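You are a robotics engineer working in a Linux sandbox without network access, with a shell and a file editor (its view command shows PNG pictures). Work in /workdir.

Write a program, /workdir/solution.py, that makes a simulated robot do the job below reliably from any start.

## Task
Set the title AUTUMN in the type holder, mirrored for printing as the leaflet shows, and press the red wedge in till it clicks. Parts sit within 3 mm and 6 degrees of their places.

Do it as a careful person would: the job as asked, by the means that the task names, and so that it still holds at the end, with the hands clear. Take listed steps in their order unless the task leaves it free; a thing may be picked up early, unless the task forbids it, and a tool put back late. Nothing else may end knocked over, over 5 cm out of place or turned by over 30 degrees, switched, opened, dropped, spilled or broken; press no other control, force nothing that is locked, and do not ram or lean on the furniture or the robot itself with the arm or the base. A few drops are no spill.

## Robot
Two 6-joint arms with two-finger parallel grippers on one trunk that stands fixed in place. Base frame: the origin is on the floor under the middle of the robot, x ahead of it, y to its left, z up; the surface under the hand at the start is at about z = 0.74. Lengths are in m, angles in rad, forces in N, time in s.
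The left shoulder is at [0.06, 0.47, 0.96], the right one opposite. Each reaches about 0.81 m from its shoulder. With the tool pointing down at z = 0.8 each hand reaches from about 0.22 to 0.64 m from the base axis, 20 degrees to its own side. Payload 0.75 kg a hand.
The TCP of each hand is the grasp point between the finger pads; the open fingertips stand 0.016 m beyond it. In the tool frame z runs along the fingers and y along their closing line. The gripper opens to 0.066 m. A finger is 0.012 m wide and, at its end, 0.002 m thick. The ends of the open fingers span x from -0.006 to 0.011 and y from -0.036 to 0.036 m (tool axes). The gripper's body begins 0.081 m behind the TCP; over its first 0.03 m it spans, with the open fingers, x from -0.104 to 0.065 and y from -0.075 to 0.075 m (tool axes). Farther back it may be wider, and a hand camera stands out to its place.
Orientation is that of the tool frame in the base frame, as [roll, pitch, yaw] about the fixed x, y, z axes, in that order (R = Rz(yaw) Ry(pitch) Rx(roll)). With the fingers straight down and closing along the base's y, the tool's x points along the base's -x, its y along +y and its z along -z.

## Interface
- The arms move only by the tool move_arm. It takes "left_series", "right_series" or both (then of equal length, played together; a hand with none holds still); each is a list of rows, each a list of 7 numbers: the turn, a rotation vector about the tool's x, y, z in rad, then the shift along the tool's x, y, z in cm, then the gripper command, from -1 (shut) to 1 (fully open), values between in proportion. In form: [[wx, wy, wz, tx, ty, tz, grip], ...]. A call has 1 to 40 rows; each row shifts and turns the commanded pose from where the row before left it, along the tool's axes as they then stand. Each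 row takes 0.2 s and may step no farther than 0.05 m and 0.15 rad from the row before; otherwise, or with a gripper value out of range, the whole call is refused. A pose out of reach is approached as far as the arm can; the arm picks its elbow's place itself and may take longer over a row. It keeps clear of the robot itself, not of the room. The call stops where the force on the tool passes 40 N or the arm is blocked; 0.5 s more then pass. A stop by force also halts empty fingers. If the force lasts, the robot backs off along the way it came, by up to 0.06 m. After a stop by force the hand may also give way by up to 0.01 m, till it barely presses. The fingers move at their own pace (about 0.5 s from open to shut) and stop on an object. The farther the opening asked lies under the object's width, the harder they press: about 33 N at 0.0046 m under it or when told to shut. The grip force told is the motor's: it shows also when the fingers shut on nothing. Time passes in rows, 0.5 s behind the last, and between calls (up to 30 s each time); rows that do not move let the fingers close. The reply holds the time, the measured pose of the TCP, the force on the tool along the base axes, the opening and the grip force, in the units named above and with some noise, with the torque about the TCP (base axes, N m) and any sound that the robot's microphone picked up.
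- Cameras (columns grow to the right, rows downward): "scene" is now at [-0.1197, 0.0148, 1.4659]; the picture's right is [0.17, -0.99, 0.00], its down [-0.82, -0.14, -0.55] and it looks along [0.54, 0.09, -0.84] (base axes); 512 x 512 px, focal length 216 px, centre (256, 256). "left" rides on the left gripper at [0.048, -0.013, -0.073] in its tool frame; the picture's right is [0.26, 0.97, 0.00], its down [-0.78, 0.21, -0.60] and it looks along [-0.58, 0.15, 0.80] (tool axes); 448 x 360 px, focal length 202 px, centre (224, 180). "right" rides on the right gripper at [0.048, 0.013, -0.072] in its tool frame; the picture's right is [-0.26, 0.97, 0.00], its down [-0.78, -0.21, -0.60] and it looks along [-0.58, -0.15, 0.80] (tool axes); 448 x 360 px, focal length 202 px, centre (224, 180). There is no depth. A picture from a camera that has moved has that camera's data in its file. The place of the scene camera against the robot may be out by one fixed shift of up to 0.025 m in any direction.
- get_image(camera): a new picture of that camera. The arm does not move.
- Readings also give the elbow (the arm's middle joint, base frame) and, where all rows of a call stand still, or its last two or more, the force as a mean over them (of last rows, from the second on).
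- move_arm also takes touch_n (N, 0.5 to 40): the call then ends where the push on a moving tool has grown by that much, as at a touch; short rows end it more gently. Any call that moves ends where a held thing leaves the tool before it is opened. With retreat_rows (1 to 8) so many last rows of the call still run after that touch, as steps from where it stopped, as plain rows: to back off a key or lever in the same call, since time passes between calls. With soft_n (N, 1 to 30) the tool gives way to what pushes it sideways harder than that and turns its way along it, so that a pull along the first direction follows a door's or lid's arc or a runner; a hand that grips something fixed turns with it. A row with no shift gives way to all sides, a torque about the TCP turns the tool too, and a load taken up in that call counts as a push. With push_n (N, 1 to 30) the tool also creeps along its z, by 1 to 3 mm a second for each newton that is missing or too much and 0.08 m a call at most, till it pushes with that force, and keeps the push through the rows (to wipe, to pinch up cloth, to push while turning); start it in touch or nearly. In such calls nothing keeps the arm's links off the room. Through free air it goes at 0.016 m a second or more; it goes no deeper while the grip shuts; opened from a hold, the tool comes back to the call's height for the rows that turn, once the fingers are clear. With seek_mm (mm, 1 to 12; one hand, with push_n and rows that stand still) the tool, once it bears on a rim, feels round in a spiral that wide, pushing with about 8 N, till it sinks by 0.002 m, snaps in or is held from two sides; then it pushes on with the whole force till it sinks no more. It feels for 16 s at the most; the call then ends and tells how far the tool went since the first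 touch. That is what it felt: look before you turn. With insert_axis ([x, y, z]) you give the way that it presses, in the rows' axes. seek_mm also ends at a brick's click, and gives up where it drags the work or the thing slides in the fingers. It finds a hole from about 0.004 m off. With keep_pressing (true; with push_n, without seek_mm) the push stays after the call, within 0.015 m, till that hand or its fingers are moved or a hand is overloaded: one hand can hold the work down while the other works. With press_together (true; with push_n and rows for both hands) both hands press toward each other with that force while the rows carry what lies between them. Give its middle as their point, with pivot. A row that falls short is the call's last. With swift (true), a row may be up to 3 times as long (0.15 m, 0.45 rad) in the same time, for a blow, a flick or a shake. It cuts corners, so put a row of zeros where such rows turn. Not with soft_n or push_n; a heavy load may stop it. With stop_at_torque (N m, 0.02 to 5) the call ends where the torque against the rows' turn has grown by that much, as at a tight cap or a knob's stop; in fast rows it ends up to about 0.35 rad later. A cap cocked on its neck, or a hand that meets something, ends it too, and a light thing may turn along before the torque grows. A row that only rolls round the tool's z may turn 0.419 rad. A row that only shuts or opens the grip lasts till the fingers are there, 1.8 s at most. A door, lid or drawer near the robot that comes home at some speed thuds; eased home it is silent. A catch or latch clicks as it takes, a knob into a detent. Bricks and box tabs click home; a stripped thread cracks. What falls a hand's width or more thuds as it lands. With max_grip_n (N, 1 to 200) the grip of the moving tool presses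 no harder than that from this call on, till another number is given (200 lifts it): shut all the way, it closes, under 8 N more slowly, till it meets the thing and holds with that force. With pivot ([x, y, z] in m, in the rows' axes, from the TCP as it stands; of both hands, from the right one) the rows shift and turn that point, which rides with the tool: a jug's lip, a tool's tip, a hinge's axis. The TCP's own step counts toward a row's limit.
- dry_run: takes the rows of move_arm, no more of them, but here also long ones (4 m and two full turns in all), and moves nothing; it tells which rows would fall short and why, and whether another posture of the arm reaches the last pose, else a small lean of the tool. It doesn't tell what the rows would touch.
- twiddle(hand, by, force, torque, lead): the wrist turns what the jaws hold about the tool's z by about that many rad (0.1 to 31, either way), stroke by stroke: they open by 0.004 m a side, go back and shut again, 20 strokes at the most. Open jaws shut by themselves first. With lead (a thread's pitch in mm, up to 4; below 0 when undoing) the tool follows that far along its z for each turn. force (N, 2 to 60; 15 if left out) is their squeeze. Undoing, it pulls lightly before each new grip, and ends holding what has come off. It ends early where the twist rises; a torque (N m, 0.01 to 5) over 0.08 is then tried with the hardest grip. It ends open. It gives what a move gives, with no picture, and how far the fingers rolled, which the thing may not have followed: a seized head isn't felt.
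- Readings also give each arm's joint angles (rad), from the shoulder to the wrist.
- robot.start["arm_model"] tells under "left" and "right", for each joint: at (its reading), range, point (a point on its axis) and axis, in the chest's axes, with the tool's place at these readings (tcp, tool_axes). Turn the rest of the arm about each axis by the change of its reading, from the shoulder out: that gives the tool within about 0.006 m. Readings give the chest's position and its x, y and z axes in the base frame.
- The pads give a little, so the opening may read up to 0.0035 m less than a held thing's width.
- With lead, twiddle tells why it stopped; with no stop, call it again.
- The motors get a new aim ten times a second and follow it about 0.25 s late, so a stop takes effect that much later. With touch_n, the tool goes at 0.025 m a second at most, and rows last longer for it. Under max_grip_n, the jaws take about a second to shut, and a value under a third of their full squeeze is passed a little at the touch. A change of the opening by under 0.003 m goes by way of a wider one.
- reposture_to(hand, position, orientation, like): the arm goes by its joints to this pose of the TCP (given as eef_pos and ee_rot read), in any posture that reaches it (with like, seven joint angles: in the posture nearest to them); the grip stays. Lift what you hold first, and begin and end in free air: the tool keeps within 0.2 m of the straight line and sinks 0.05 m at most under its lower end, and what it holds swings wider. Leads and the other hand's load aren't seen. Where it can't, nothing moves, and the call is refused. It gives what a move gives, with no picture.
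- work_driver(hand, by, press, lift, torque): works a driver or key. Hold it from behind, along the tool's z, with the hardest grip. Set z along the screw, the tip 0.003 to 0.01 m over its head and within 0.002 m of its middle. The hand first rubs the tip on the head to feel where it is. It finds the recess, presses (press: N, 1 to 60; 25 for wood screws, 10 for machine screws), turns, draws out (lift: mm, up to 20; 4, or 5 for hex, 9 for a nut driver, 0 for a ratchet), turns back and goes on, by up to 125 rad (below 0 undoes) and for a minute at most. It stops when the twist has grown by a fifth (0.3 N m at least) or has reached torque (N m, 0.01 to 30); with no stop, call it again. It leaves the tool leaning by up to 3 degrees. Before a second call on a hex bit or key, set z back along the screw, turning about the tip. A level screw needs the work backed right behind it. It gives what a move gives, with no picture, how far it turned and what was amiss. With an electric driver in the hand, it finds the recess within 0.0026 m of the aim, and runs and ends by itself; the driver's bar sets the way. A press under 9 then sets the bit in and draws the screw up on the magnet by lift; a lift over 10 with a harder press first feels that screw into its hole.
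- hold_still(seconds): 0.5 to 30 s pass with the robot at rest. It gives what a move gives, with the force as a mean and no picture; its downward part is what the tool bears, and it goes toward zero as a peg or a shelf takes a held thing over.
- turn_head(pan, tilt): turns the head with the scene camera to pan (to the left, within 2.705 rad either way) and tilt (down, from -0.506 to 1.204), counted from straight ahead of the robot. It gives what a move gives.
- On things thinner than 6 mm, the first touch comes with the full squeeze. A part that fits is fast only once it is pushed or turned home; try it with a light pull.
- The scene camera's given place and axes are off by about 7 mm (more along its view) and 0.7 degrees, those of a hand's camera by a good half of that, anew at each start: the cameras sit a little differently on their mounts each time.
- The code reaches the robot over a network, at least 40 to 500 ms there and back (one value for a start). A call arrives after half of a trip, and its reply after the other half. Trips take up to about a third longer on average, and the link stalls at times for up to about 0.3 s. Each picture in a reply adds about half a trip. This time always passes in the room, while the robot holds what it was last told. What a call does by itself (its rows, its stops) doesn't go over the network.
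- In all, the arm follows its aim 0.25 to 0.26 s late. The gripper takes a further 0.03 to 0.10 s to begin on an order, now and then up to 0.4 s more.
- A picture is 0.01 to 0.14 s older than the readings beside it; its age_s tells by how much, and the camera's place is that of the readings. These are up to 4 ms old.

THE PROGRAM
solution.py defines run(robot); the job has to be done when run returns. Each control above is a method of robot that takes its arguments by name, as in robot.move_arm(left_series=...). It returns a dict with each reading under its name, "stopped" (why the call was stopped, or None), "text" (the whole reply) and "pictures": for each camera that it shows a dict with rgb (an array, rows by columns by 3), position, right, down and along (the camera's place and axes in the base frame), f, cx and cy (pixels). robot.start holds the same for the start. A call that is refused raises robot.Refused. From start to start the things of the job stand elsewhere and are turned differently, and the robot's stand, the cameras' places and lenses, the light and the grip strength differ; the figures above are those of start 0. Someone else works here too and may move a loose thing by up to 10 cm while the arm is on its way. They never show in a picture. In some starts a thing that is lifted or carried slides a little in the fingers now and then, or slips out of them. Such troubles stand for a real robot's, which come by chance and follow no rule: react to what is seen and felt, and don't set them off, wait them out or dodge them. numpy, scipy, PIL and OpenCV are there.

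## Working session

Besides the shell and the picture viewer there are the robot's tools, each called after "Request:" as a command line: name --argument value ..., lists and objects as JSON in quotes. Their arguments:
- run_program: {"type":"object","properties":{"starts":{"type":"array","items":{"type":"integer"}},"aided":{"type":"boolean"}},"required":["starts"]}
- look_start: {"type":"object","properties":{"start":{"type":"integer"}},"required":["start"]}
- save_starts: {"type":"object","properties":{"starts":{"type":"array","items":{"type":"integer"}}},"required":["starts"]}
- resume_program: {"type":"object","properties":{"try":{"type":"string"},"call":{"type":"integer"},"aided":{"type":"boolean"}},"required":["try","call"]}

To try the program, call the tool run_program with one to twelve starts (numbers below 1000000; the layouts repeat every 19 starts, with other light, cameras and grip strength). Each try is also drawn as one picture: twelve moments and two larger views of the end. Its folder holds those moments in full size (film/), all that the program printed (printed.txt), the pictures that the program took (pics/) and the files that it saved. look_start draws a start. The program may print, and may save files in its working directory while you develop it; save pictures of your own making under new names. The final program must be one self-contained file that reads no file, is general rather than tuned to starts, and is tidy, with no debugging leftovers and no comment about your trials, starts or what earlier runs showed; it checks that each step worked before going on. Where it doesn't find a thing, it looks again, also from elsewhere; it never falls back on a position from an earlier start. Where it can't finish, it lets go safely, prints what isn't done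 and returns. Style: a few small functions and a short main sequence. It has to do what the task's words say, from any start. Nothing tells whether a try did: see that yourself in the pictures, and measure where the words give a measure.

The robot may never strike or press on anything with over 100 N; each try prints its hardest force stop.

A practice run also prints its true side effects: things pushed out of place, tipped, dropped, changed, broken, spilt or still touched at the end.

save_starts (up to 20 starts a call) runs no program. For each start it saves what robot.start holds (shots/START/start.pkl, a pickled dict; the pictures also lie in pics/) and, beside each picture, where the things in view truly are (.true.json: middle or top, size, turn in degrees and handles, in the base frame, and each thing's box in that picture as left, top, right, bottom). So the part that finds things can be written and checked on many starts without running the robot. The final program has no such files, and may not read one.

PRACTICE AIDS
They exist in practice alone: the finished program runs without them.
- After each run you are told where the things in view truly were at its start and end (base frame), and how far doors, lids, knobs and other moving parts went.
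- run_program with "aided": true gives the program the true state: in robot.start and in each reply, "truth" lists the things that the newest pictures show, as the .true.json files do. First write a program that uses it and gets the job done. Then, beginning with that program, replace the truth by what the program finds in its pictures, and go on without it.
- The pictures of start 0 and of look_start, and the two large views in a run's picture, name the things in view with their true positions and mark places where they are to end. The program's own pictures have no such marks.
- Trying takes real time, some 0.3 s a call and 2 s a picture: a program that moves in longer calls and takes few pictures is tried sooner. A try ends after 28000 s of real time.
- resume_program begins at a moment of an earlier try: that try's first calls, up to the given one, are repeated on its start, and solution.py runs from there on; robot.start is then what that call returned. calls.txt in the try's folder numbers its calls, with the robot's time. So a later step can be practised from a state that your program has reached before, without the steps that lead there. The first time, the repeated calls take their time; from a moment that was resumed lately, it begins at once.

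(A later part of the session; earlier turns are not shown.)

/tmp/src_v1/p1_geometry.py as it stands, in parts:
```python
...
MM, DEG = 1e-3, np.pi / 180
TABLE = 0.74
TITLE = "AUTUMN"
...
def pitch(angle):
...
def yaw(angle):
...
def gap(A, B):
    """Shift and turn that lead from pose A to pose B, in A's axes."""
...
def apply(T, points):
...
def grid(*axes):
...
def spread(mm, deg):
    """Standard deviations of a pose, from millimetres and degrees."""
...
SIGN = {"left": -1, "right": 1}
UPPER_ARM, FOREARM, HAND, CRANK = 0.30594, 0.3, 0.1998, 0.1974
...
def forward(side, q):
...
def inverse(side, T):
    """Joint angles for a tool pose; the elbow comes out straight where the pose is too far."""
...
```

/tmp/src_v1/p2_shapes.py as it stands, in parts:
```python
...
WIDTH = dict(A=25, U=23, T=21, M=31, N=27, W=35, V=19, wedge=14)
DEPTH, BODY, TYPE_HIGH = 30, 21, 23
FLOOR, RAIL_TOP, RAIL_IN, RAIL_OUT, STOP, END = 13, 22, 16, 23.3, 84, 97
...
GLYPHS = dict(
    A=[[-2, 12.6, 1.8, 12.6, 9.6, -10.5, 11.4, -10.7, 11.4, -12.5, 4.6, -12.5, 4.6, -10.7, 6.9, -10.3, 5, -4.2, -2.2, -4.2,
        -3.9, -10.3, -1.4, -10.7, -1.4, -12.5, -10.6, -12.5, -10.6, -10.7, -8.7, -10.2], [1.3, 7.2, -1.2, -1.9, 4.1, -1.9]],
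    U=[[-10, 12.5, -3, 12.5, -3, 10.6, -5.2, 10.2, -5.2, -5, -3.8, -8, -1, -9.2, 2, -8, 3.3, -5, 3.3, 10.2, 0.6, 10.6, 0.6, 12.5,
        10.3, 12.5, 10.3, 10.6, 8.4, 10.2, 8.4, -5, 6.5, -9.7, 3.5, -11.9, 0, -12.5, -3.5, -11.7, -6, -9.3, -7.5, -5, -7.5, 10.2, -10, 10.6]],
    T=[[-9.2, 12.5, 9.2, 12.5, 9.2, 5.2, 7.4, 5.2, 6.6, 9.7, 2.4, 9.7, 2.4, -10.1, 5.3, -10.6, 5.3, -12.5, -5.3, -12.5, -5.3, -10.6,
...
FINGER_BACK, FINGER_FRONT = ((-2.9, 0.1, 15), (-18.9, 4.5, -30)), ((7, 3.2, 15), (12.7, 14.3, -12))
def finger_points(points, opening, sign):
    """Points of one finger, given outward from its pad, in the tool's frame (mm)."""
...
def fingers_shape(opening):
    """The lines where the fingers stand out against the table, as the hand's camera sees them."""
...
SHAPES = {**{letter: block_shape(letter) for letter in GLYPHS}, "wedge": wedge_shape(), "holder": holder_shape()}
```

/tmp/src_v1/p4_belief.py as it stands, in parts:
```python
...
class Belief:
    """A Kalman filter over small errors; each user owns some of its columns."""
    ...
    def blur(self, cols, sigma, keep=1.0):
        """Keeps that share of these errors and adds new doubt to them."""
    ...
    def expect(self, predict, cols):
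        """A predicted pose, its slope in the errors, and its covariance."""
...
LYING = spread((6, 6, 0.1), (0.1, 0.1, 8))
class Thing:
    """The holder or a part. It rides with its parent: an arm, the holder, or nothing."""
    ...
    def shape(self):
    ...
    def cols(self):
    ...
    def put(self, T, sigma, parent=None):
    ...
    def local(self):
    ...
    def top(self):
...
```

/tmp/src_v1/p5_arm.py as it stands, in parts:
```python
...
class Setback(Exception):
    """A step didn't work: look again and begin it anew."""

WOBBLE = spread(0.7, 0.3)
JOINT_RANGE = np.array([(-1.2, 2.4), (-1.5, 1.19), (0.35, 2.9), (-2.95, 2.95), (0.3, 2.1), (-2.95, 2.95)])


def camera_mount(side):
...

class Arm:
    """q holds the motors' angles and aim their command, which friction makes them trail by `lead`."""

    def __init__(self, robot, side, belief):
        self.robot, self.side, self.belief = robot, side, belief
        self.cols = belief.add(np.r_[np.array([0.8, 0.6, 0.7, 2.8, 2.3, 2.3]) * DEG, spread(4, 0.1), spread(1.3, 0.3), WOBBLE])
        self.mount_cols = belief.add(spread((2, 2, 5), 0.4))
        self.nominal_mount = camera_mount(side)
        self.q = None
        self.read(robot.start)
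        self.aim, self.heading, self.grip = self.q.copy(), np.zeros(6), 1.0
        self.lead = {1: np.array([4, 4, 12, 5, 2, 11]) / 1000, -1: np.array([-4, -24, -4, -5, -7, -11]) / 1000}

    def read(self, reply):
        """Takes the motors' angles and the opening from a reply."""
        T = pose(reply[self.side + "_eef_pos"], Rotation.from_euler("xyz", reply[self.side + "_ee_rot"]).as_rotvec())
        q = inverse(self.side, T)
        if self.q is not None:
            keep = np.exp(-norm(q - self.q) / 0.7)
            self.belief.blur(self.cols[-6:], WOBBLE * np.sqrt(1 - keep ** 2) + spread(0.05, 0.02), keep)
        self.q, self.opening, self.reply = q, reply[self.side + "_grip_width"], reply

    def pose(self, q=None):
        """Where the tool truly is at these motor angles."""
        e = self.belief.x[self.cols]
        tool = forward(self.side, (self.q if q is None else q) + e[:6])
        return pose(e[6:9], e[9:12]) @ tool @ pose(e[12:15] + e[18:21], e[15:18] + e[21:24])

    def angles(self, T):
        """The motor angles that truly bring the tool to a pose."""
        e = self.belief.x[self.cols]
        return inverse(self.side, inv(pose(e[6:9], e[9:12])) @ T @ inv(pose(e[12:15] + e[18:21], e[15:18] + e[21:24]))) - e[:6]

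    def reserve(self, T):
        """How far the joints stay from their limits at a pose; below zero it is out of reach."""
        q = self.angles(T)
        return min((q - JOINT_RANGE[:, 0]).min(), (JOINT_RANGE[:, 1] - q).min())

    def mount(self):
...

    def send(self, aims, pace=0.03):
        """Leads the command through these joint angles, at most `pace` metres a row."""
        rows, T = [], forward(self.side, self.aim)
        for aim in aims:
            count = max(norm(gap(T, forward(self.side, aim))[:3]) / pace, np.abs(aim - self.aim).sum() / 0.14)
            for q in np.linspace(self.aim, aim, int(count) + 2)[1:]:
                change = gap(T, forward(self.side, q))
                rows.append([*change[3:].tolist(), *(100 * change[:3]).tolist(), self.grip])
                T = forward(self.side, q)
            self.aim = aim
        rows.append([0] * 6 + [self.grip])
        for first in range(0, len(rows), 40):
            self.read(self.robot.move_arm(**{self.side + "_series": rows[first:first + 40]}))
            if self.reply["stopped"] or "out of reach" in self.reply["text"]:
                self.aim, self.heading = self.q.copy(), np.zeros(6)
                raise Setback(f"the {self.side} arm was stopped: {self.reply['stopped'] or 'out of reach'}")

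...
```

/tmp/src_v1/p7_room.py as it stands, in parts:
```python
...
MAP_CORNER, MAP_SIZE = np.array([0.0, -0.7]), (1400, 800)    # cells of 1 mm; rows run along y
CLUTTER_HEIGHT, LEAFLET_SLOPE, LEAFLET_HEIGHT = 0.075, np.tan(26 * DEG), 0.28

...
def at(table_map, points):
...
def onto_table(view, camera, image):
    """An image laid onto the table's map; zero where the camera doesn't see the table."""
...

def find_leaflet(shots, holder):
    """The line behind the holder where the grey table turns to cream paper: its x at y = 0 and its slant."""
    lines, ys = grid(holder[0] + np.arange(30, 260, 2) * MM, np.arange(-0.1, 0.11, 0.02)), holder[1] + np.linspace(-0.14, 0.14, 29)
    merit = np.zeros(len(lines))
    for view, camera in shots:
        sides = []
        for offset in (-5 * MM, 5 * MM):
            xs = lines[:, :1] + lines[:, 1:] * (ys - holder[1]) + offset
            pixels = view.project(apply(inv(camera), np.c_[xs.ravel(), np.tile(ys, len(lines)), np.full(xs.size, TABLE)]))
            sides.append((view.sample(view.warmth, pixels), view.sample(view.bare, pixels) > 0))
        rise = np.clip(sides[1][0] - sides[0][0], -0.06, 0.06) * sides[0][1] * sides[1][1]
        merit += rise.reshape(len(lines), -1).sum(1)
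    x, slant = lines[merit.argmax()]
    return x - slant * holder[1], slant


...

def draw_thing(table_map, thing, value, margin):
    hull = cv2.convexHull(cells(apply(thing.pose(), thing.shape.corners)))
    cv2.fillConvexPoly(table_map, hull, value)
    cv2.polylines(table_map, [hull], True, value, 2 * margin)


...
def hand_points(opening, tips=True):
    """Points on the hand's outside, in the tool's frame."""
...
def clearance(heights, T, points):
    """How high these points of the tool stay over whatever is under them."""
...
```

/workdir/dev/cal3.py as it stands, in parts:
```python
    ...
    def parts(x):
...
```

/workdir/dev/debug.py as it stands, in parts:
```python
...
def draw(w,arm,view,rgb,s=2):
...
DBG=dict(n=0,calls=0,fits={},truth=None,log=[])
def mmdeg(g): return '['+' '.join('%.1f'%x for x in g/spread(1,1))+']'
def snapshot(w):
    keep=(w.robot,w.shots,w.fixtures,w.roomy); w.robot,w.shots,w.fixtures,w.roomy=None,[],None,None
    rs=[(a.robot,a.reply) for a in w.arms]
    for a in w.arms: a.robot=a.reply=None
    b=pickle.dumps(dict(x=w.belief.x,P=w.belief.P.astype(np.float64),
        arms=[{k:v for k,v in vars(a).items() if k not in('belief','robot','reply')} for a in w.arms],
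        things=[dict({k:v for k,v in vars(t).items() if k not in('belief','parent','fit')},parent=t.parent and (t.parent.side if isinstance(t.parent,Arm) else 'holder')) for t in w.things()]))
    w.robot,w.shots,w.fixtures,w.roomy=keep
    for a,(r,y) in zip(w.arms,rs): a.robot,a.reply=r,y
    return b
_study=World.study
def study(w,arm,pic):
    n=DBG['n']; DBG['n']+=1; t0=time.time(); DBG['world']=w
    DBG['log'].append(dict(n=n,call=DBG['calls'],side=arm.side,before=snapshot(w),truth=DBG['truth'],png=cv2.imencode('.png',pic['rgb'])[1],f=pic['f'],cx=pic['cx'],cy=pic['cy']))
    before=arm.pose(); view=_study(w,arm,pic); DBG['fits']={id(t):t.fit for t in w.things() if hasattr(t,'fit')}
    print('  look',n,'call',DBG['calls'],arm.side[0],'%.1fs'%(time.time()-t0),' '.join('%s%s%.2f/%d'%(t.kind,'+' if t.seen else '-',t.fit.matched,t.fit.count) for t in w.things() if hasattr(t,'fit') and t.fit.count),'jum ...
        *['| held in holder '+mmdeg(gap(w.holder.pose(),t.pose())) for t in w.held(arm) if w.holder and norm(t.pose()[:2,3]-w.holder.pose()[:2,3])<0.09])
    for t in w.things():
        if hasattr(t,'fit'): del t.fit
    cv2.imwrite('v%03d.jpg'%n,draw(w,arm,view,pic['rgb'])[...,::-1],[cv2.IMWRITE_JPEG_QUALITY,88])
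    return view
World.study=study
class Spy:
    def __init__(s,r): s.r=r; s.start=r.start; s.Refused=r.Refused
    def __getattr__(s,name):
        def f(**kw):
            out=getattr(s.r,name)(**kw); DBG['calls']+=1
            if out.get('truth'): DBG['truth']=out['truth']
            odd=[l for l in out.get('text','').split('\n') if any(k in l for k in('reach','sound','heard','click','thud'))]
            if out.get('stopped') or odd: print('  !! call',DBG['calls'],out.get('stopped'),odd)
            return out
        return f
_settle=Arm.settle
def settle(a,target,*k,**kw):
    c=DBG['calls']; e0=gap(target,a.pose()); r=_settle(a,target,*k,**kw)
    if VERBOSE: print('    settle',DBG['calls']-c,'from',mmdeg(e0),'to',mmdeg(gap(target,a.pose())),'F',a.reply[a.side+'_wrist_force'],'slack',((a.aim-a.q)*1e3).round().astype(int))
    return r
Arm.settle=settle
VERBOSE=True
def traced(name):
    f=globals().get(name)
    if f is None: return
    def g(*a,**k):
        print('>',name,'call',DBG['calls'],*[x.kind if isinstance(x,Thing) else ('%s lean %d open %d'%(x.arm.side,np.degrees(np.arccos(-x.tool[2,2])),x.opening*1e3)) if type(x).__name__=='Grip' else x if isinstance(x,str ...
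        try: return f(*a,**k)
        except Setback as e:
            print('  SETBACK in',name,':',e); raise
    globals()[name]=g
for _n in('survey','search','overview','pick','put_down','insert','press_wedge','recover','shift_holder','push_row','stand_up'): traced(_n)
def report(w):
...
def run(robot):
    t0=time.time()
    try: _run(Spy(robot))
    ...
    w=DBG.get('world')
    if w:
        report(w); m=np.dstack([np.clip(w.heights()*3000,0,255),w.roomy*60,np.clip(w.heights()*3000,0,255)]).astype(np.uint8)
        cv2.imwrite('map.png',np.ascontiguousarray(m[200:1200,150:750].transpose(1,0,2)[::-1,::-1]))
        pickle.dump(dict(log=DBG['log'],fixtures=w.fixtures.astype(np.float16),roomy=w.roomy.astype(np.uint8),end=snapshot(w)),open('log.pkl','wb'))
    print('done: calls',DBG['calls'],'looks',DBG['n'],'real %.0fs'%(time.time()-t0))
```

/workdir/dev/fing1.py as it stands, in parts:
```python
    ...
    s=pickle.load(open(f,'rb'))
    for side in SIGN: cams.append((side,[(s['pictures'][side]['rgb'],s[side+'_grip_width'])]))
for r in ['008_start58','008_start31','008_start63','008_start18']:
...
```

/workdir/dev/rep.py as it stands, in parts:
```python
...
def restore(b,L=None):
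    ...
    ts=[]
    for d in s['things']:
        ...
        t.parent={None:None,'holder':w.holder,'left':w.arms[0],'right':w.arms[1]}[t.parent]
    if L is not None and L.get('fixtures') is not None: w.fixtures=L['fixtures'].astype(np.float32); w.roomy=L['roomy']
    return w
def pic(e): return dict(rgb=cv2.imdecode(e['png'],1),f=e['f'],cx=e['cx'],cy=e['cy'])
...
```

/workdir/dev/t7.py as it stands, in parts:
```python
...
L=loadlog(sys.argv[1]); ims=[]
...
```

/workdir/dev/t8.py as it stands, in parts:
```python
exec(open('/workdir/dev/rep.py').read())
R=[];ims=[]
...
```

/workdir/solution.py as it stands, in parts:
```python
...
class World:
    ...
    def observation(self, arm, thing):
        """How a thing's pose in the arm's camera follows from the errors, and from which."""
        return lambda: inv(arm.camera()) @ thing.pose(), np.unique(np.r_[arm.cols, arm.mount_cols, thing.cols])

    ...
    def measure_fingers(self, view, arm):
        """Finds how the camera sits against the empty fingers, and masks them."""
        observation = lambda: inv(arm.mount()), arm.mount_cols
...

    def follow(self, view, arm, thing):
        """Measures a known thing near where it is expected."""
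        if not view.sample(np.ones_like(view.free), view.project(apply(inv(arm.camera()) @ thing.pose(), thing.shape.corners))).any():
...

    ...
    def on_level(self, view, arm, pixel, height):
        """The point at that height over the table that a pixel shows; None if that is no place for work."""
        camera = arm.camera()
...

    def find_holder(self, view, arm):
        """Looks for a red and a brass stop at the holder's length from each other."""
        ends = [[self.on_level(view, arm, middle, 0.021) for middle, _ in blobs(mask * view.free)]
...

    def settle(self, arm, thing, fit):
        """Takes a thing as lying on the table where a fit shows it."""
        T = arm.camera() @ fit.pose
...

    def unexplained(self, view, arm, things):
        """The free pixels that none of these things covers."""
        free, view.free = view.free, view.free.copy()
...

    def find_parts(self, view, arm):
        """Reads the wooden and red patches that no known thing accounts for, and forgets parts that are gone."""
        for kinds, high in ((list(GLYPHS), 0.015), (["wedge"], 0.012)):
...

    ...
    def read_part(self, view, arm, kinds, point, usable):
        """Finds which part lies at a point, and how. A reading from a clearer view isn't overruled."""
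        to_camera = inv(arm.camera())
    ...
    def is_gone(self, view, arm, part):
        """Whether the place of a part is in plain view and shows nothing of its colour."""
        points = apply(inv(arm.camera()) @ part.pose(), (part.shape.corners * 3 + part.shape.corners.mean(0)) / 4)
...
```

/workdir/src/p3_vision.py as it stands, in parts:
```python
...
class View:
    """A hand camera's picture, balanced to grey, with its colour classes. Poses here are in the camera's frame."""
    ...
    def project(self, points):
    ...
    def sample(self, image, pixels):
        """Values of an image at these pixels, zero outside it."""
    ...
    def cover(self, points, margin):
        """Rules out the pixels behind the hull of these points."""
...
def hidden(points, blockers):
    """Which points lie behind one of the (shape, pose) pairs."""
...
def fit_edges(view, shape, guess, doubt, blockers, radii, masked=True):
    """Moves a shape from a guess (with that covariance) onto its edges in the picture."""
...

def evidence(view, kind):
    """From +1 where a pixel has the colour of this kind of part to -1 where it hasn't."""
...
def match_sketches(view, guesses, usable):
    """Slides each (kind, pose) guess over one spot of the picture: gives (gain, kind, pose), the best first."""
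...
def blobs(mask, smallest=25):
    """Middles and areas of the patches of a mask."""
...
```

```bash
cd /workdir; python - <<'EOF'
s=open('src/p5_arm.py').read()
a=s.index('class Arm:'); b=s.index('    def pose(self, q=None):'); c=s.index('    def send(')
s=s[:a]+'''class Arm:
    """q holds the motors' angles and aim their command. A joint that moves one way trails its aim by lead[way]."""

    def __init__(self, robot, side, belief):
        self.robot, self.side, self.belief = robot, side, belief
        self.cols = belief.add(np.r_[np.array([0.8, 0.6, 0.7, 2.8, 2.3, 2.3]) * DEG, spread(4, 0.1), spread(1.3, 0.3), WOBBLE])
        self.mount_cols = belief.add(spread((2, 2, 5), 0.4))
        self.nominal_mount, self.q, self.grip = camera_mount(side), None, 1.0
        self.read(robot.start)
        self.begin_anew()

    def begin_anew(self):
        """Takes the command to be where the arm stands, as it is at the start and after a stop."""
        self.aim, self.heading = self.q.copy(), np.zeros(6)
        self.lead = {way: way * BACKLASH / 2 for way in (1, -1)}

    def read(self, reply):
        """Takes the motors' angles and the opening from a reply."""
        T = pose(reply[self.side + "_eef_pos"], Rotation.from_euler("xyz", reply[self.side + "_ee_rot"]).as_rotvec())
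        self.stand(inverse(self.side, T))
        self.opening, self.reply = reply[self.side + "_grip_width"], reply

    def stand(self, q):
        """Takes on new angles. The farther they are from the old, the less the passing errors stay the same."""
        if self.q is not None:
            keep = np.exp(-norm(q - self.q) / 0.7)
            self.belief.blur(self.cols[-6:], WOBBLE * np.sqrt(1 - keep ** 2) + spread(0.05, 0.02), keep)
        self.q = q

'''+s[b:c]+'''    def send(self, aims, pace=0.03, **options):
        """Leads the command through these joint angles, at most `pace` metres a row, and eases into the last."""
        rows, T = [], forward(self.side, self.aim)
        for aim in aims:
            count = max(norm(gap(T, forward(self.side, aim))[:3]) / pace, np.abs(aim - self.aim).sum() / 0.14)
            shares = np.linspace(0, 1, int(count) + 2)[1:]
            if aim is aims[-1] and count > 0.3:
                shares = np.r_[shares[:-1], 1 - shares[0] * np.array([0.4, 0.1, 0])]
            for share in shares:
                change = gap(T, forward(self.side, self.aim + share * (aim - self.aim)))
                rows.append([*change[3:].tolist(), *(100 * change[:3]).tolist(), self.grip])
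                T = T @ pose(change[:3], change[3:])
            self.aim = aim
        rows = rows or [[0] * 6 + [self.grip]]
        for first in range(0, len(rows), 40):
            self.read(self.robot.move_arm(**{self.side + "_series": rows[first:first + 40]}, **options))
            if self.reply["stopped"] or "out of reach" in self.reply["text"]:
                self.begin_anew()
                raise Setback(f"the {self.side} arm was stopped: {self.reply['stopped'] or 'out of reach'}")

    def follow(self, path, pace=0.03):
        """Moves through these motor angles, taking up each joint's backlash as it turns round."""
        aims, begin, heading = [], self.q, self.heading
        for start, end in zip([self.q] + path, path):
            way = np.sign(end - start) * (np.abs(end - start) > 1e-4)
            aim = (aims or [self.aim])[-1]
            turned = np.where((way == 0) | (way == heading), aim, start + np.where(way > 0, self.lead[1], self.lead[-1]))
            aims += [turned] * bool(np.abs(turned - aim).max() > 0.004 and norm(end - start) > 0.004) + [turned + end - start]
            heading = np.where(way == 0, heading, way)
        self.send(aims, pace)
        slid = (self.q - (start if len(path) == 1 else np.where(np.abs(end - start) > 0.02, start, self.q))) * way > 0.0015
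        self.heading = np.where(slid | (heading == self.heading), heading, 0)
        for way, lead in self.lead.items():
            lead[heading == way] = (self.aim - self.q + way * 0.06 * BACKLASH * (self.heading == 0))[heading == way]
            if norm(self.q - begin) > 0.1:
                self.lead[-way][heading == way] = (lead - way * BACKLASH)[heading == way]

    def settle(self, target, point=np.eye(4), tolerance=spread(1, 1), tries=6):
        """Creeps up on a pose of a point that rides with the tool, by the joints that promise most."""
        for _ in range(tries):
            T = self.pose() @ point
            miss = gap(T, target) / tolerance
            if np.abs(miss).max() < 1:
                return True
            slope = np.array([gap(T, self.pose(self.q + step) @ point) / tolerance for step in np.eye(6) * 1e-3]).T / 1e-3
            choices = []
            for joints in list(itertools.product((0, 1), repeat=6))[1:]:
                change = np.linalg.lstsq(slope * joints, miss, rcond=None)[0] * joints
                doubt = np.where(np.sign(change) == self.heading, 0, 0.06 * BACKLASH) + 0.03 * np.abs(change) + 2e-4
                choices.append((np.square(slope @ change - miss).sum() + np.square(slope * joints * doubt).sum() / 2, change))
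            self.follow([self.q + min(choices, key=lambda choice: choice[0])[1]], pace=0.008)
        return False

    def set_opening(self, opening):
        self.grip = float(np.clip(opening / 0.033 - 1, -1, 1))
        self.send([])


'''
s=s.replace('''WOBBLE = spread(0.7, 0.3)
''','''WOBBLE = spread(0.7, 0.3)
BACKLASH = np.array([6, 26, 15, 5, 6, 7]) / 1000
''')
open('src/p5_arm.py','w').write(s)
EOF
cat > src/p6_world.py <<'EOF'
# ---------------------------------------------------------------- the things on the table

FINGER_HULL = [*FINGER_BACK, *FINGER_FRONT, (-3, 0, 16), (7, 0, 16), (-31, 8, -65), (16, 18, -26), (6, 70, -34), (-31, 70, -65)]
GOOD_MATCH, CLEAR = 0.6, 1400


def clarity(view, T):
    """Pixels per metre on a level face at this pose, up to what is enough for reading it."""
    return min(view.focal * np.sqrt(abs(T[:3, 2] @ T[:3, 3]) / max(T[2, 3], 0.03) ** 3), CLEAR)


class World:
    def __init__(self, robot):
        self.belief, self.table = Belief(), Table()
        self.arms = [Arm(robot, side, self.belief) for side in SIGN]
        self.robot, self.active, self.holder, self.parts = robot, None, None, []

    def things(self):
        return self.parts + [self.holder] * (self.holder is not None)

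    def held(self, arm):
        return [thing for thing in self.things() if thing.parent is arm]

    def heights(self, but=None):
        return self.table.heights([thing for thing in self.things() if thing is not but and not isinstance(thing.parent, Arm)])

    def glance(self, arm):
        """Takes a picture with this arm's camera and measures the fingers and the holder in it."""
        view = View(self.robot.get_image(camera=arm.side)["pictures"][arm.side])
        self.measure_fingers(view, arm)
        if not (self.holder and self.follow(view, arm, self.holder)):
            self.find_holder(view, arm)
        return view

    def study(self, view, arm):
        """Brings the parts and the table's map up to date with a picture."""
        for part in self.parts:
            self.follow(view, arm, part)
        self.find_parts(view, arm)
        self.table.add(view, arm.camera(), [thing for thing in self.things() if not isinstance(thing.parent, Arm)])

    def look(self, arm):
        self.study(self.glance(arm), arm)

    def observation(self, arm, thing):
        """How a thing's pose in the arm's camera follows from the errors, and from which."""
        return lambda: inv(arm.camera()) @ thing.pose(), np.unique(np.r_[arm.cols, arm.mount_cols, thing.cols])

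    def blockers(self, arm, but=None):
        return [(thing.shape, inv(arm.camera()) @ thing.pose()) for thing in self.things() if thing is not but]

    def absorb(self, arm, thing, fit):
        far = norm(fit.pose[:3, 3])
        return self.belief.absorb(*self.observation(arm, thing), fit, spread(0.1 + 2 * far, 0.15 if thing is self.holder else 0.7))

    def measure_fingers(self, view, arm):
        """Finds how the camera sits against the empty fingers, and masks them."""
        observation = lambda: inv(arm.mount()), arm.mount_cols
        guess, _, doubt = self.belief.expect(*observation)
        if np.trace(doubt[:3, :3]) > (0.3 * MM) ** 2 and not self.held(arm):
            fit = fit_edges(view, fingers_shape(arm.opening), guess, doubt + np.diag(spread(0.3, 0.1) ** 2), [], (14, 10, 6, 3, 2, 2))
            if fit.matched > GOOD_MATCH:
                self.belief.absorb(*observation, fit, spread(0.25, 0.1))
        for s in (-1, 1):
            view.cover(apply(inv(arm.mount()), finger_points(FINGER_HULL, arm.opening, s) * MM), 3)

    def follow(self, view, arm, thing):
        """Measures a known thing near where it is expected."""
        thing.seen = False
        if view.sample(np.ones_like(view.free), view.project(apply(inv(arm.camera()) @ thing.pose(), thing.shape.corners))).any():
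            guess, _, doubt = self.belief.expect(*self.observation(arm, thing))
            if np.trace(doubt[:3, :3]) < (10 * MM) ** 2:
                fit = best_fit(view, thing.shape, guess, doubt, self.blockers(arm, thing), thing.parent is not arm)
                thing.seen = fit.matched > GOOD_MATCH and fit.count > 20 and self.absorb(arm, thing, fit)
        return thing.seen

    def on_level(self, view, arm, pixel, height):
        """The point at that height over the table that a pixel shows; None if that is no place for work."""
        camera = arm.camera()
        ray = camera[:3, :3] @ np.r_[(pixel - view.centre) / view.focal, 1]
        point = camera[:3, 3] + ray * (TABLE + height - camera[2, 3]) / ray[2]
        within = 0.15 < point[0] < 0.7 and abs(point[1]) < 0.5 and at(self.table.leaflet, point) == 0
        return point if within and ray[2] < -0.5 * norm(ray) else None

    def find_holder(self, view, arm):
        """Looks for a red and a brass stop at the holder's length from each other."""
        ends = [[self.on_level(view, arm, middle, 0.021) for middle, _ in blobs(mask * view.free)]
                for mask in (view.redness > 0.35, (view.redness < -0.07) & (view.warmth > 0.4))]
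        for red, brass in itertools.product(*ends):
            if red is None or brass is None or abs(norm(brass - red) / ((STOP + END) * MM) - 1) > 0.2:
                continue
            eye = arm.camera()[:3, 3]
            middle = eye + ((red + brass) / 2 - eye) * (STOP + END) * MM / norm(brass - red)
            guess = pose(middle - (0, 0, 0.021)) @ yaw(np.arctan2(*(brass - red)[1::-1]))
            inside = [(part.shape, inv(arm.camera()) @ guess @ part.local()) for part in self.parts if part.parent is self.holder is not None]
            fit = best_fit(view, SHAPES["holder"], inv(arm.camera()) @ guess, np.diag(spread(5, 4) ** 2), inside)
            if fit.matched > GOOD_MATCH and fit.count > 60:
                known, self.holder = self.holder, self.holder or Thing(self.belief, "holder", guess)
                self.holder.seen = known and self.absorb(arm, known, fit) or self.place(arm, self.holder, fit)
                return

    def place(self, arm, thing, fit):
        """Takes a thing as lying on the table where a fit shows it."""
        T = arm.camera() @ fit.pose
        thing.put(pose((T[0, 3], T[1, 3], TABLE)) @ yaw(np.arctan2(T[1, 0], T[0, 0])), LYING)
        return self.absorb(arm, thing, fit)

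    def unexplained(self, view, arm, things):
        """The free pixels that none of these things covers."""
        free, view.free = view.free, view.free.copy()
        for thing in things:
            view.cover(apply(inv(arm.camera()) @ thing.pose(), thing.shape.corners), 2)
        usable, view.free = view.free, free
        return usable

    def find_parts(self, view, arm):
        """Reads the wooden and red patches that no known thing accounts for, and forgets parts that are gone."""
        for kinds, high in ((list(GLYPHS), 0.015), (["wedge"], 0.012)):
            known = [thing for thing in self.things() if thing.parent or thing is self.holder
                     or thing.seen and thing.clarity > 0.75 * clarity(view, inv(arm.camera()) @ thing.pose())]
            usable = self.unexplained(view, arm, known)
            for middle, area in blobs((evidence(view, kinds[0]) > 0) * usable):
                point = self.on_level(view, arm, middle, high)
                if point is not None:
                    depth = apply(inv(arm.camera()), point)
                    if 200 < area * depth[2] ** 3 / norm(depth) / (MM * view.focal) ** 2 < 2400:
                        self.read_part(view, arm, kinds, np.r_[point[:2], TABLE], usable)
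        for part in list(self.parts):
            if not part.seen and not part.parent and self.is_gone(view, arm, part):
                self.parts.remove(part)

    def read_part(self, view, arm, kinds, point, usable):
        """Finds which part lies at a point, and how. A reading from a clearer view isn't overruled."""
        to_camera = inv(arm.camera())
        clear = clarity(view, to_camera @ pose(point))
        old = next((part for part in self.parts if not part.parent and part.kind in kinds and norm(part.pose()[:3, 3] - point) < 0.028), None)
        if old and clear < 0.8 * old.clarity:
            kinds = [old.kind]
        guesses = [(kind, to_camera @ pose(point) @ yaw(angle * DEG)) for kind in kinds for angle in range(0, 360, 12)]
        blockers = [(thing.shape, to_camera @ thing.pose()) for thing in self.things() if thing.seen and thing is not old]
        rough = [(kind, fit_edges(view, SHAPES[kind], T, np.diag(spread(3, (2, 2, 5)) ** 2), blockers, (3, 2, 2)).pose)
                 for _, kind, T in match_sketches(view, guesses, usable)[:4]]
        _, kind, T = match_sketches(view, rough, usable)[0]
        if kind == "wedge" and old and abs(gap(to_camera @ old.pose(), T)[5]) > np.pi / 2:
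            T = T @ yaw(np.pi)
        fit = fit_edges(view, SHAPES[kind], T, np.diag(spread(3, 2) ** 2), blockers, (2, 2, 2))
        if fit.matched < 0.65 or view.sample(view.free, view.project(apply(fit.pose, SHAPES[kind].corners))).mean() < 0.8:
            return
        part = old or Thing(self.belief, kind, arm.camera() @ fit.pose)
        same = old and old.kind == kind and abs(gap(to_camera @ old.pose(), fit.pose)[5]) < 0.3
        part.kind, part.clarity = kind, max(clear, part.clarity if same else 0)
        part.seen = same and (part.seen or self.absorb(arm, part, fit)) or self.place(arm, part, fit)
        if part.seen and not old:
            self.parts.append(part)

    def is_gone(self, view, arm, part):
        """Whether the place of a part is in plain view and shows nothing of its colour."""
        points = apply(inv(arm.camera()) @ part.pose(), (part.shape.corners * 3 + part.shape.corners.mean(0)) / 4)
        pixels = view.project(points)
        in_view = (view.sample(view.free, pixels) > 0) & ~hidden(points, self.blockers(arm, part))
        return in_view.all() and points[:, 2].max() < 0.3 and (view.sample(evidence(view, part.kind), pixels) > 0).mean() < 0.2


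EOF
python - <<'EOF'
s=open('/workdir/src/p3_vision.py').read()
s=s.replace('''def evidence(view, kind):''','''def best_fit(view, shape, guess, doubt, blockers, masked=True):
    """Fits from the guess and, unless that is plainly right, from beside it: parallel edges can mislead."""
    doubt, fits = doubt + np.diag(spread(0.7, 0.5) ** 2), []
    for shift in ((0, 0), (0, 3), (0, -3), (3, 0), (-3, 0)):
        fits.append(fit_edges(view, shape, guess @ pose((shift[0] * MM, shift[1] * MM, 0)), doubt, blockers, (5, 4, 3, 2, 2), masked))
        if fits[-1].matched > 0.8 or fits[0].count < 15:
            break
    return max(fits, key=lambda fit: fit.matched)


def evidence(view, kind):''')
open('/workdir/src/p3_vision.py','w').write(s)
s=open('/workdir/src/p7_room.py').read()
a=s.index('def find_leaflet('); b=s.index('def draw_thing(')
s=s[:a]+'''class Table:
    """Maps of the table: where it was seen bare, where there is room for a part, and how high the leaflet stands."""

    def __init__(self):
        self.bare, self.roomy = np.zeros((2, *MAP_SIZE), np.uint8)
        self.leaflet = np.zeros(MAP_SIZE, np.float32)

    def find_leaflet(self, shots, holder):
        """Finds the line behind the holder where the grey table turns to cream paper."""
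        lines, ys = grid(holder[0] + np.arange(30, 260, 2) * MM, np.arange(-0.1, 0.11, 0.02)), np.linspace(-0.14, 0.14, 29)
        merit = np.zeros(len(lines))
        for view, camera in shots:
            sides = []
            for offset in (-5 * MM, 5 * MM):
                xs = lines[:, :1] + lines[:, 1:] * ys + offset
                pixels = view.project(apply(inv(camera), np.c_[xs.ravel(), np.tile(ys + holder[1], len(lines)), np.full(xs.size, TABLE)]))
                sides.append((view.sample(view.warmth, pixels), view.sample(view.bare, pixels) > 0))
            rise = np.clip(sides[1][0] - sides[0][0], -0.06, 0.06) * sides[0][1] * sides[1][1]
            merit += rise.reshape(len(lines), -1).sum(1)
        foot, slant = lines[merit.argmax()]
        x, y = np.meshgrid(MAP_CORNER[0] + np.arange(MAP_SIZE[1]) * MM, MAP_CORNER[1] + np.arange(MAP_SIZE[0]) * MM)
        self.leaflet = np.maximum((x - foot - slant * (y - holder[1]) + 5 * MM) / LEAFLET_SLOPE, 0).astype(np.float32)

    def add(self, view, camera, things):
        """Enters what a picture shows. Known things count as bare table, since they are drawn where they stand."""
        laid = (onto_table(view, camera, view.bare) > 0.5).astype(np.uint8)
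        for thing in things:
            draw_thing(laid, thing, 1, 8)
        self.bare |= laid
        self.roomy |= (cv2.distanceTransform(laid, cv2.DIST_L2, 3) > 24) & (self.leaflet == 0)

    def clutter(self):
        """Where something unknown stands."""
        extent = cv2.fillConvexPoly(np.zeros_like(self.bare), cv2.convexHull(cv2.findNonZero(self.roomy)), 1)
        return cv2.morphologyEx(extent & ~self.bare, cv2.MORPH_OPEN, np.ones((13, 13)))

    def heights(self, things):
        """A map of how high things stand over the table."""
        heights = np.zeros(MAP_SIZE, np.float32)
        for thing in sorted(things, key=Thing.top):
            draw_thing(heights, thing, thing.top() - TABLE, 2)
        return np.maximum(np.maximum(heights, self.leaflet), cv2.dilate(self.clutter(), np.ones((17, 17))) * np.float32(CLUTTER_HEIGHT))


'''+s[b:]
s=s.replace("CLUTTER_HEIGHT, LEAFLET_SLOPE, LEAFLET_HEIGHT = 0.075, np.tan(26 * DEG), 0.28","CLUTTER_HEIGHT, LEAFLET_SLOPE = 0.075, np.tan(26 * DEG)")
s=s.replace('''        extent = cv2.fillConvexPoly(np.zeros_like(self.bare), cv2.convexHull(cv2.findNonZero(self.roomy)), 1)
''','''        extent = np.zeros_like(self.bare)
        if self.roomy.any():
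            cv2.fillConvexPoly(extent, cv2.convexHull(cv2.findNonZero(self.roomy[::4, ::4].copy())) * 4, 1)
''')
open('/workdir/src/p7_room.py','w').write(s)
EOF
cat > src/p8_moves.py <<'EOF'
# ---------------------------------------------------------------- getting about and looking

def up(height):
    return pose((0, 0, height))


def pointing(position, turn, lean):
    """The tool pointing down, turned about the vertical and leaning toward its camera's side."""
    return pose(position) @ yaw(turn) @ pitch(np.pi + lean)


def travel(world, arm, target, opening=None):
    """Takes a hand to a pose by the lowest way that is clear, with the other hand parked."""
    if world.active not in (None, arm):
        park(world, world.active)
    world.active = arm
    heights, points = world.heights(), hand_points(max(arm.opening, opening or 0))
    for thing in world.held(arm):
        points = np.vstack([points, apply(thing.local(), thing.shape.corners)])
    ways = []
    for rise in (0, 0.015, 0.03, 0.05, 0.08, 0.12, 0.17):
        back = pose((-0.3 * max(rise - 0.03, 0), 0, rise))
        way = [arm.angles(back @ arm.pose()), arm.angles(back @ target)]
        room = min(clearance(heights, arm.pose(q), points) for q in np.linspace(*way, int(norm(way[1] - way[0]) / 0.03) + 2))
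        if rise == 0 or min(arm.reserve(back @ arm.pose()), arm.reserve(back @ target)) > -0.02:
            ways.append((min(room, 0.012) - rise / 100, way[:2 * bool(rise)] + [arm.angles(target)]))
        if room > 0.012:
            break
    if opening:
        arm.grip = min(opening / 0.033 - 1, 1.0)
    arm.follow(max(ways, key=lambda entry: entry[0])[1])


def park(world, arm):
    travel(world, arm, pointing((0.27, -0.36 * SIGN[arm.side], TABLE + 0.22), 0, 0))
    world.active = None


def look_at(world, point, distance=0.16, vary=0):
    """Takes a picture of a point from the handiest place; vary > 0 gives other places."""
    heights, choices = world.heights(), []
    for arm, turn, lean in itertools.product(world.arms, np.arange(0, 360, 30) * DEG, np.array([0, 15, 30]) * DEG):
        T = pointing((0, 0, 0), turn, lean)
        T[:3, 3] = np.r_[point[:2], TABLE] - apply(T @ arm.mount(), np.array([0, -0.4, 0.92]) * distance)
        if arm.reserve(T) > 0.05 and clearance(heights, T, hand_points(0.066)) > 0.025 and apply(T, (0, 0, -HAND))[0] < point[0]:
            choices.append((norm(arm.angles(T) - arm.q) + 2 * (arm is not world.active), arm, T))
    if choices:
        _, arm, T = sorted(choices, key=lambda choice: choice[0])[4 * vary % len(choices)]
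        travel(world, arm, T, 0.066)
        world.look(arm)


def overview(world, vary=0):
    """Takes pictures of the table from well above it, strip by strip with each hand. Gives (view, arm, angles) for each."""
    shots = []
    for arm in world.arms[::1 if world.active is not world.arms[1] else -1]:
        s = SIGN[arm.side]
        for x, turn, lean, opening in ((0.3, -10, 0, 0.066), (0.38, 10, 3, 0.05), (0.42, -5, 15, 0.066)):
            place = (x - 0.015 * vary, -s * (0.13 - 0.03 * vary), TABLE + 0.19 + 0.03 * (vary % 2))
            travel(world, arm, pointing(place, s * (turn + 15 * vary) * DEG, lean * DEG), opening)
            shots.append((world.glance(arm), arm, arm.q))
    return shots


def survey(world, vary=0):
    """Finds the holder, the leaflet behind it, the parts, and whatever else stands on the table."""
    shots = overview(world, vary)
    if not world.holder:
        raise Setback("the holder isn't to be seen")
    if not world.table.leaflet.any():
        world.table.find_leaflet([(view, arm.camera(q)) for view, arm, q in shots], world.holder.pose()[:3, 3])
    now = [arm.q for arm in world.arms]
    for view, arm, q in shots:
        arm.stand(q)
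        world.study(view, arm)
    for arm, q in zip(world.arms, now):
        arm.stand(q)


def loose(world, kind):
    return [part for part in world.parts if part.kind == kind and not part.parent]


def search(world, kind):
    """Looks closely at whatever is unread or was read from afar, then at the whole table, till such a part is found."""
    for vary in range(3):
        patches = [MAP_CORNER + middle * MM for middle, area in blobs(world.table.clutter()) if area < 2500]
        for place in patches + [part.pose()[:2, 3] for part in sorted(world.parts, key=lambda part: part.clarity) if part.clarity < 1000]:
            if not loose(world, kind):
                look_at(world, place, 0.17, vary)
        if not loose(world, kind):
            survey(world, vary + 1)
        if loose(world, kind):
            return
    raise Setback(f"no {kind} is to be seen")


EOF
cat > src/p9_work.py <<'EOF'
# ---------------------------------------------------------------- grips and plans

ROW = [*TITLE, "wedge"]
SLOTS = (STOP - np.cumsum([WIDTH[kind] for kind in ROW]) + [WIDTH[kind] / 2 for kind in ROW]) * MM
HOVER, TIP_HEIGHT = 0.032, 0.0115
LEANS = (0, 10, -10, 20, -20, 25, 30, -30, 35, 40)

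# tool: the tool's pose in the part's frame. width: what the fingers close on.
Grip = namedtuple("Grip", "arm tool opening width")


def grips(world, kind, turns=(0, 180), plays=(16,)):
    """The ways to hold a part by its upper half."""
    for arm, turn, lean, play in itertools.product(world.arms, turns, LEANS, plays):
        tool, width = pointing((0, 0, 0), turn * DEG, lean * DEG), WIDTH[kind] if turn % 180 else DEPTH
        tool[:3, 3] = -apply(tool, (0.002, 0, 0.011))
        tool[2, 3] += TIP_HEIGHT - apply(tool, [(-0.003, 0, 0.016), (0.007, 0, 0.016)])[:, 2].min()
        yield Grip(arm, tool, (width + play) * MM, width * MM)


def ease(heights, grip, T, tips=True):
    """Up to 1 where a grip has reach and room to spare with the part at this pose; below 0 where it has none."""
    tool = T @ grip.tool
    reach = min(grip.arm.reserve(tool), grip.arm.reserve(up(HOVER) @ tool)) / 0.15
    return reach if reach < 0 else min(reach, clearance(heights, tool, hand_points(grip.opening, tips)) / 0.01, 1)


def merit(world, grip, *eases):
    """Ranks grips by their tightest spot; upright and wide-open ones, and the hand at work, are a little better."""
    return min(eases) * (1 - 0.5 * (1 + grip.tool[2, 2]) + 10 * (grip.opening - grip.width) + 0.05 * (grip.arm is world.active))


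def slot_pose(world, x, z=FLOOR * MM):
    return world.holder.pose() @ pose((x, 0, z))


def setting_grips(world, index):
    """The grips with which a part can go into its slot, each with its ease there."""
    heights = world.heights()
    eases = [(ease(heights, grip, slot_pose(world, SLOTS[index]), False), grip) for grip in grips(world, ROW[index], plays=(16, 9))]
    return [(value, grip) for value, grip in eases if value > 0]


def free_spots(world, heights):
    """Places to put a part down, those first that both hands reach."""
    spots = grid(np.arange(0.26, 0.52, 0.015), np.arange(-0.25, 0.25, 0.015), [TABLE])
    room = at(cv2.distanceTransform((heights == 0).astype(np.uint8), cv2.DIST_L2, 3), spots)
    cost = norm(spots[:, :2] - (0.35, 0), axis=1) - 3 * MM * np.minimum(room, 48)
    return [spots[n] for n in np.argsort(cost) if at(world.table.roomy, spots[n]) and room[n] > 28]


def plan_relay(world, part, setting):
    """A grip that gets a part to a free spot, and the pose there from which a setting grip can take it."""
    heights, plans = world.heights(but=part), []
    taking = [(ease(heights, grip, part.pose()), grip) for grip in grips(world, part.kind, (0, 90, 180, 270), (16, 9))]
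    taking, setting = (sorted(ways, key=lambda way: -merit(world, way[1], way[0]))[:5] for ways in (taking, setting))
    for spot, turn in itertools.product(free_spots(world, heights)[:24:3], np.arange(0, 360, 30) * DEG):
        T = pose(spot) @ yaw(turn)
        after = max([merit(world, grip, value, ease(heights, grip, T)) for value, grip in setting] + [0.01])
        plans += [(merit(world, grip, value, ease(heights, grip, T)) * after - abs(gap(part.pose(), T)[5]) / 1000, grip, T) for value, grip in taking]
    return max(plans, key=lambda plan: plan[0], default=(0, None, None))


def plan(world, index):
    """Chooses the part for a slot and a grip; gives a pose too if the part must be put down on the way."""
    setting, plans = setting_grips(world, index), []
    if not setting:
        raise Setback(f"no hand reaches the place of the {ROW[index]}")
    for part in loose(world, ROW[index]):
        heights = world.heights(but=part)
        plans += [(merit(world, grip, value, ease(heights, grip, part.pose())), part, grip, None) for value, grip in setting]
    if max(plan[0] for plan in plans) < 0.5 * max(merit(world, grip, value) for value, grip in setting):
        for part in loose(world, ROW[index]):
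            value, grip, spot = plan_relay(world, part, setting)
            plans.append((value / 2, part, grip, spot))
    value, part, grip, spot = max(plans, key=lambda plan: plan[0])
    if value <= 0:
        raise Setback(f"no hand can take the {ROW[index]}")
    return part, grip, spot


# ---------------------------------------------------------------- handling

IN_HAND = spread((1.5, 0.3, 1.5), (1, 5, 1))
FINE, ROUGH = spread((1, 0.25, 0.7), (0.8, 1, 0.4)), spread(1.2, 1.2)


def pick(world, part, grip):
    """Looks at a part from just over it and again between the fingers, then takes it."""
    arm, kind = grip.arm, part.kind
    travel(world, arm, up(HOVER) @ part.pose() @ grip.tool, grip.opening)
    for height in (HOVER, 0):
        expected = part.pose()
        world.look(arm)
        if not part.seen and part in world.parts:
            world.parts.remove(part)
        if not part.seen or part.kind != kind or np.any(np.abs(gap(expected, part.pose())) > spread(10, 15)):
            raise Setback(f"the {kind} isn't where it was")
        if height:
            arm.settle(up(0.02) @ part.pose(), inv(grip.tool), spread(2.5, 3))
        arm.settle(part.pose(), inv(grip.tool), ROUGH)
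    arm.set_opening(0)
    if abs(arm.opening + 0.0015 - grip.width) > 0.004:
        raise Setback(f"the fingers didn't close on the {kind}")
    hold(arm, part)


def hold(arm, part):
    """Takes a part as squared up between the pads."""
    T = inv(arm.pose()) @ part.pose()
    axis = T[:3, np.abs(T[1, :3]).argmax()]
    middle = apply(T, (0, 0, 0.015))
    T = pose(middle * (1, 0, 1), np.cross(axis * np.sign(axis[1]), (0, 1, 0))) @ pose(-middle) @ T
    part.put(T, IN_HAND, arm)


def carry(world, arm, part, T):
    """Carries the held part to a pose and measures how it sits in the fingers."""
    travel(world, arm, T @ inv(part.local()))
    world.belief.blur(part.own, IN_HAND * (1, 0.2, 1, 0.2, 1, 0.2))
    world.look(arm)


def release(world, arm, part, opening):
    """Opens the fingers and lifts them off the part."""
    T = part.pose()
    arm.set_opening(opening)
    part.put(T, spread(1, 1))
    arm.follow([arm.angles(up(HOVER) @ arm.pose())], pace=0.015)


def put_down(world, part, grip, spot):
    arm = grip.arm
    carry(world, arm, part, up(HOVER + 0.004) @ spot)
    if ease(world.heights(), grip, spot) < 0:
        raise Setback("the spot is no longer free")
    arm.settle(up(0.006) @ spot, part.local(), spread(3, 1.5))
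    arm.settle(spot, part.local(), spread((3, 3, 0.7), (1.5, 1.5, 3)), 3)
    release(world, arm, part, grip.opening)
    part.put(pose(np.r_[part.pose()[:2, 3], TABLE]) @ yaw(np.arctan2(*part.pose()[1::-1, 0])), LYING / 3)


def enter(world, arm, part, x):
    """Lowers the held part between the rails."""
    carry(world, arm, part, slot_pose(world, x, 0.044))
    for attempt in range(4):
        if not (part.seen and world.holder.seen):
            raise Setback("the part and the holder don't both show where they should")
        arm.settle(slot_pose(world, x, 0.0255), part.local(), FINE * 2)
        world.look(arm)
        for z in (0.0235, 0.0185):
            arm.settle(slot_pose(world, x, z), part.local(), FINE)
        world.belief.blur(world.holder.own, spread((0.5, 0.5, 0), (0, 0, 0.3)))
        world.belief.blur(part.own, spread((0.3, 0, 0.5), (0, 1, 0)))
        world.look(arm)
        if gap(world.holder.pose(), part.pose())[2] < 0.0205:
            return
    raise Setback(f"the {part.kind} doesn't go between the rails")


def set_block(world, part, grip, index):
    arm = grip.arm
    enter(world, arm, part, SLOTS[index] - 0.004)
    for x, z in ((-0.003, 0.0145), (0.0007, 0.0145), (0.0007, 0.0127)):
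        arm.settle(slot_pose(world, SLOTS[index] + x, z), part.local(), spread(0.7, 1), 3)
    release(world, arm, part, 0.04)
    part.put(pose((SLOTS[index], 0, FLOOR * MM)), spread((2, 0.7, 0.5), 1.5), world.holder)
    world.belief.blur(world.holder.own, spread((1.5, 1.5, 0), (0, 0, 0.7)))
    world.look(arm)


def set_wedge(world, part, grip, index):
    arm = grip.arm
    enter(world, arm, part, SLOTS[index] - 0.0015)
    for z in (0.016, 0.014, 0.012, 0.010):
        arm.settle(slot_pose(world, SLOTS[index] - 0.0015, z), part.local(), spread(0.7, 1), 2)
        print(arm.reply["text"])
        world.belief.blur(part.own, spread((0.3, 0, 1), (0, 1, 0)))
        world.look(arm)
    release(world, arm, part, 0.04)
    part.put(pose((SLOTS[index], 0, FLOOR * MM)), spread((2, 0.7, 2), 1.5), world.holder)
    world.look(arm)


def fill(world, index):
    """Gets one part of the row into the holder."""
    for _ in range(4):
        if not loose(world, ROW[index]):
            search(world, ROW[index])
        part, grip, spot = plan(world, index)
        pick(world, part, grip)
        if spot is None:
            return (set_wedge if part.kind == "wedge" else set_block)(world, part, grip, index)
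        put_down(world, part, grip, spot)
    raise Setback(f"the {ROW[index]} can't be brought to the holder")


def run(robot):
    world = World(robot)
    survey(world)
    for index in range(len(ROW)):
        for _ in range(3):
            try:
                fill(world, index)
                break
            except Setback:
                if any(world.held(arm) for arm in world.arms):
                    raise
    park(world, world.active)
EOF
python - <<'EOF'
s=open('/workdir/dev/debug.py').read()
a=s.index('def snapshot'); b=s.index('class Spy')
s=s[:a]+'''def snapshot(w):
    return pickle.dumps(dict(x=w.belief.x,P=w.belief.P.astype(np.float64),active=w.active and w.active.side,
        arms=[{k:v for k,v in vars(a).items() if k not in('belief','robot','reply')} for a in w.arms],
        things=[dict({k:v for k,v in vars(t).items() if k not in('belief','parent')},parent=t.parent and (t.parent.side if isinstance(t.parent,Arm) else 'holder')) for t in w.things()]))
_vinit=View.__init__
def vinit(v,pic): _vinit(v,pic); v.pic=pic; v.fits={}; v.before=snapshot(DBG['world']); v.call=DBG['calls']; v.truth=DBG['truth']; DBG['view']=v
View.__init__=vinit
_winit=World.__init__
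def winit(w,r): _winit(w,r); DBG['world']=w
World.__init__=winit
_bf=best_fit
def best_fit(*a,**k): DBG['last']=_bf(*a,**k); return DBG['last']
_fo=World.follow
def fo(w,view,arm,t):
    DBG['last']=None; DBG['view']=view; r=_fo(w,view,arm,t)
    if DBG['last'] is not None: view.fits[id(t)]=DBG['last']
    return r
World.follow=fo
_ab=World.absorb
def ab(w,arm,t,fit): DBG['view'].fits[id(t)]=fit; return _ab(w,arm,t,fit)
World.absorb=ab
_glance=World.glance
def glance(w,arm):
    b=arm.pose(); t0=time.time(); v=_glance(w,arm); v.tool=b; return v
World.glance=glance
_study=World.study
def study(w,view,arm):
    n=DBG['n']; DBG['n']+=1; t0=time.time(); pic=view.pic; DBG['view']=view
    DBG['log'].append(dict(n=n,call=view.call,side=arm.side,before=view.before,truth=view.truth,png=cv2.imencode('.png',pic['rgb'])[1],f=pic['f'],cx=pic['cx'],cy=pic['cy']))
    _study(w,view,arm); F=DBG['fits']=view.fits
    print('  look',n,'call',view.call,arm.side[0],'%.1fs'%(time.time()-t0),' '.join('%s%s%.2f/%d'%(t.kind,'+' if t.seen else '-',F[id(t)].matched,F[id(t)].count) for t in w.things() if id(t) in F and F[id(t)].count),'jump',mmdeg(gap(view.tool,arm.pose())),
        *['| held in holder '+mmdeg(gap(w.holder.pose(),t.pose()))+' in hand '+mmdeg(w.belief.x[t.own]) for t in w.held(arm) if w.holder and norm(t.pose()[:2,3]-w.holder.pose()[:2,3])<0.09])
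    cv2.imwrite('v%03d.jpg'%n,draw(w,arm,view,pic['rgb'])[...,::-1],[cv2.IMWRITE_JPEG_QUALITY,88])
World.study=study
'''+s[b:]
a=s.index('_settle=Arm.settle'); b=s.index('VERBOSE=True')
s=s[:a]+'''_settle=Arm.settle
def settle(a,target,point=np.eye(4),*k,**kw):
    c=DBG['calls']; e0=gap(target,a.pose()@point); r=_settle(a,target,point,*k,**kw)
    if VERBOSE: print('    settle',DBG['calls']-c,'' if r else 'FAIL','from',mmdeg(e0),'to',mmdeg(gap(target,a.pose()@point)),'F',a.reply[a.side+'_wrist_force'])
    return r
Arm.settle=settle
_follow=Arm.follow
def follow(a,path,*k,**kw):
    q0,h0,a0=a.q,a.heading.copy(),a.aim; _follow(a,path,*k,**kw)
    DBG['moves'].append((DBG['calls'],a.side,q0,path,a.q,a0,a.aim,h0,a.heading.copy()))
    if VERBOSE>1: print('      follow ask',((path[-1]-q0)*1e3).round(1),'miss',((a.q-path[-1])*1e3).round(1),'was',h0.astype(int),'slack',((a.aim-a.q)*1e3).round().astype(int))
Arm.follow=follow
DBG['moves']=[]
'''+s[b:]
s=s.replace("'survey','search','overview','pick','put_down','insert','press_wedge','recover','shift_holder','push_row','stand_up'","'survey','search','pick','put_down','set_block','set_wedge','recover','shift_holder','push_row','stand_up','look_at'")
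s=s.replace("w.roomy*60","w.table.roomy*60").replace("fixtures=w.fixtures.astype(np.float16),roomy=w.roomy.astype(np.uint8)","table=dict(leaflet=w.table.leaflet.astype(np.float16),roomy=w.table.roomy,bare=w.table.bare),moves=DBG['moves']")
s=s.replace("np.degrees(np.arccos(-x.tool[2,2]))","round(np.degrees(np.arcsin(x.tool[2,0])))").replace("VERBOSE=True","VERBOSE=2")
open('/workdir/dev/debug.py','w').write(s)
s=open('/workdir/dev/rep.py').read()
s=s.replace("if L is not None and L.get('fixtures') is not None: w.fixtures=L['fixtures'].astype(np.float32); w.roomy=L['roomy']","if L is not None and 'table' in L: vars(w.table).update(leaflet=L['table']['leaflet'].astype(np.float32),roomy=L['table']['roomy'].copy(),bare=L['table']['bare'].copy())")
open('/workdir/dev/rep.py','w').write(s)
EOF
dev/build.sh
```

```text
1229 solution.py
```

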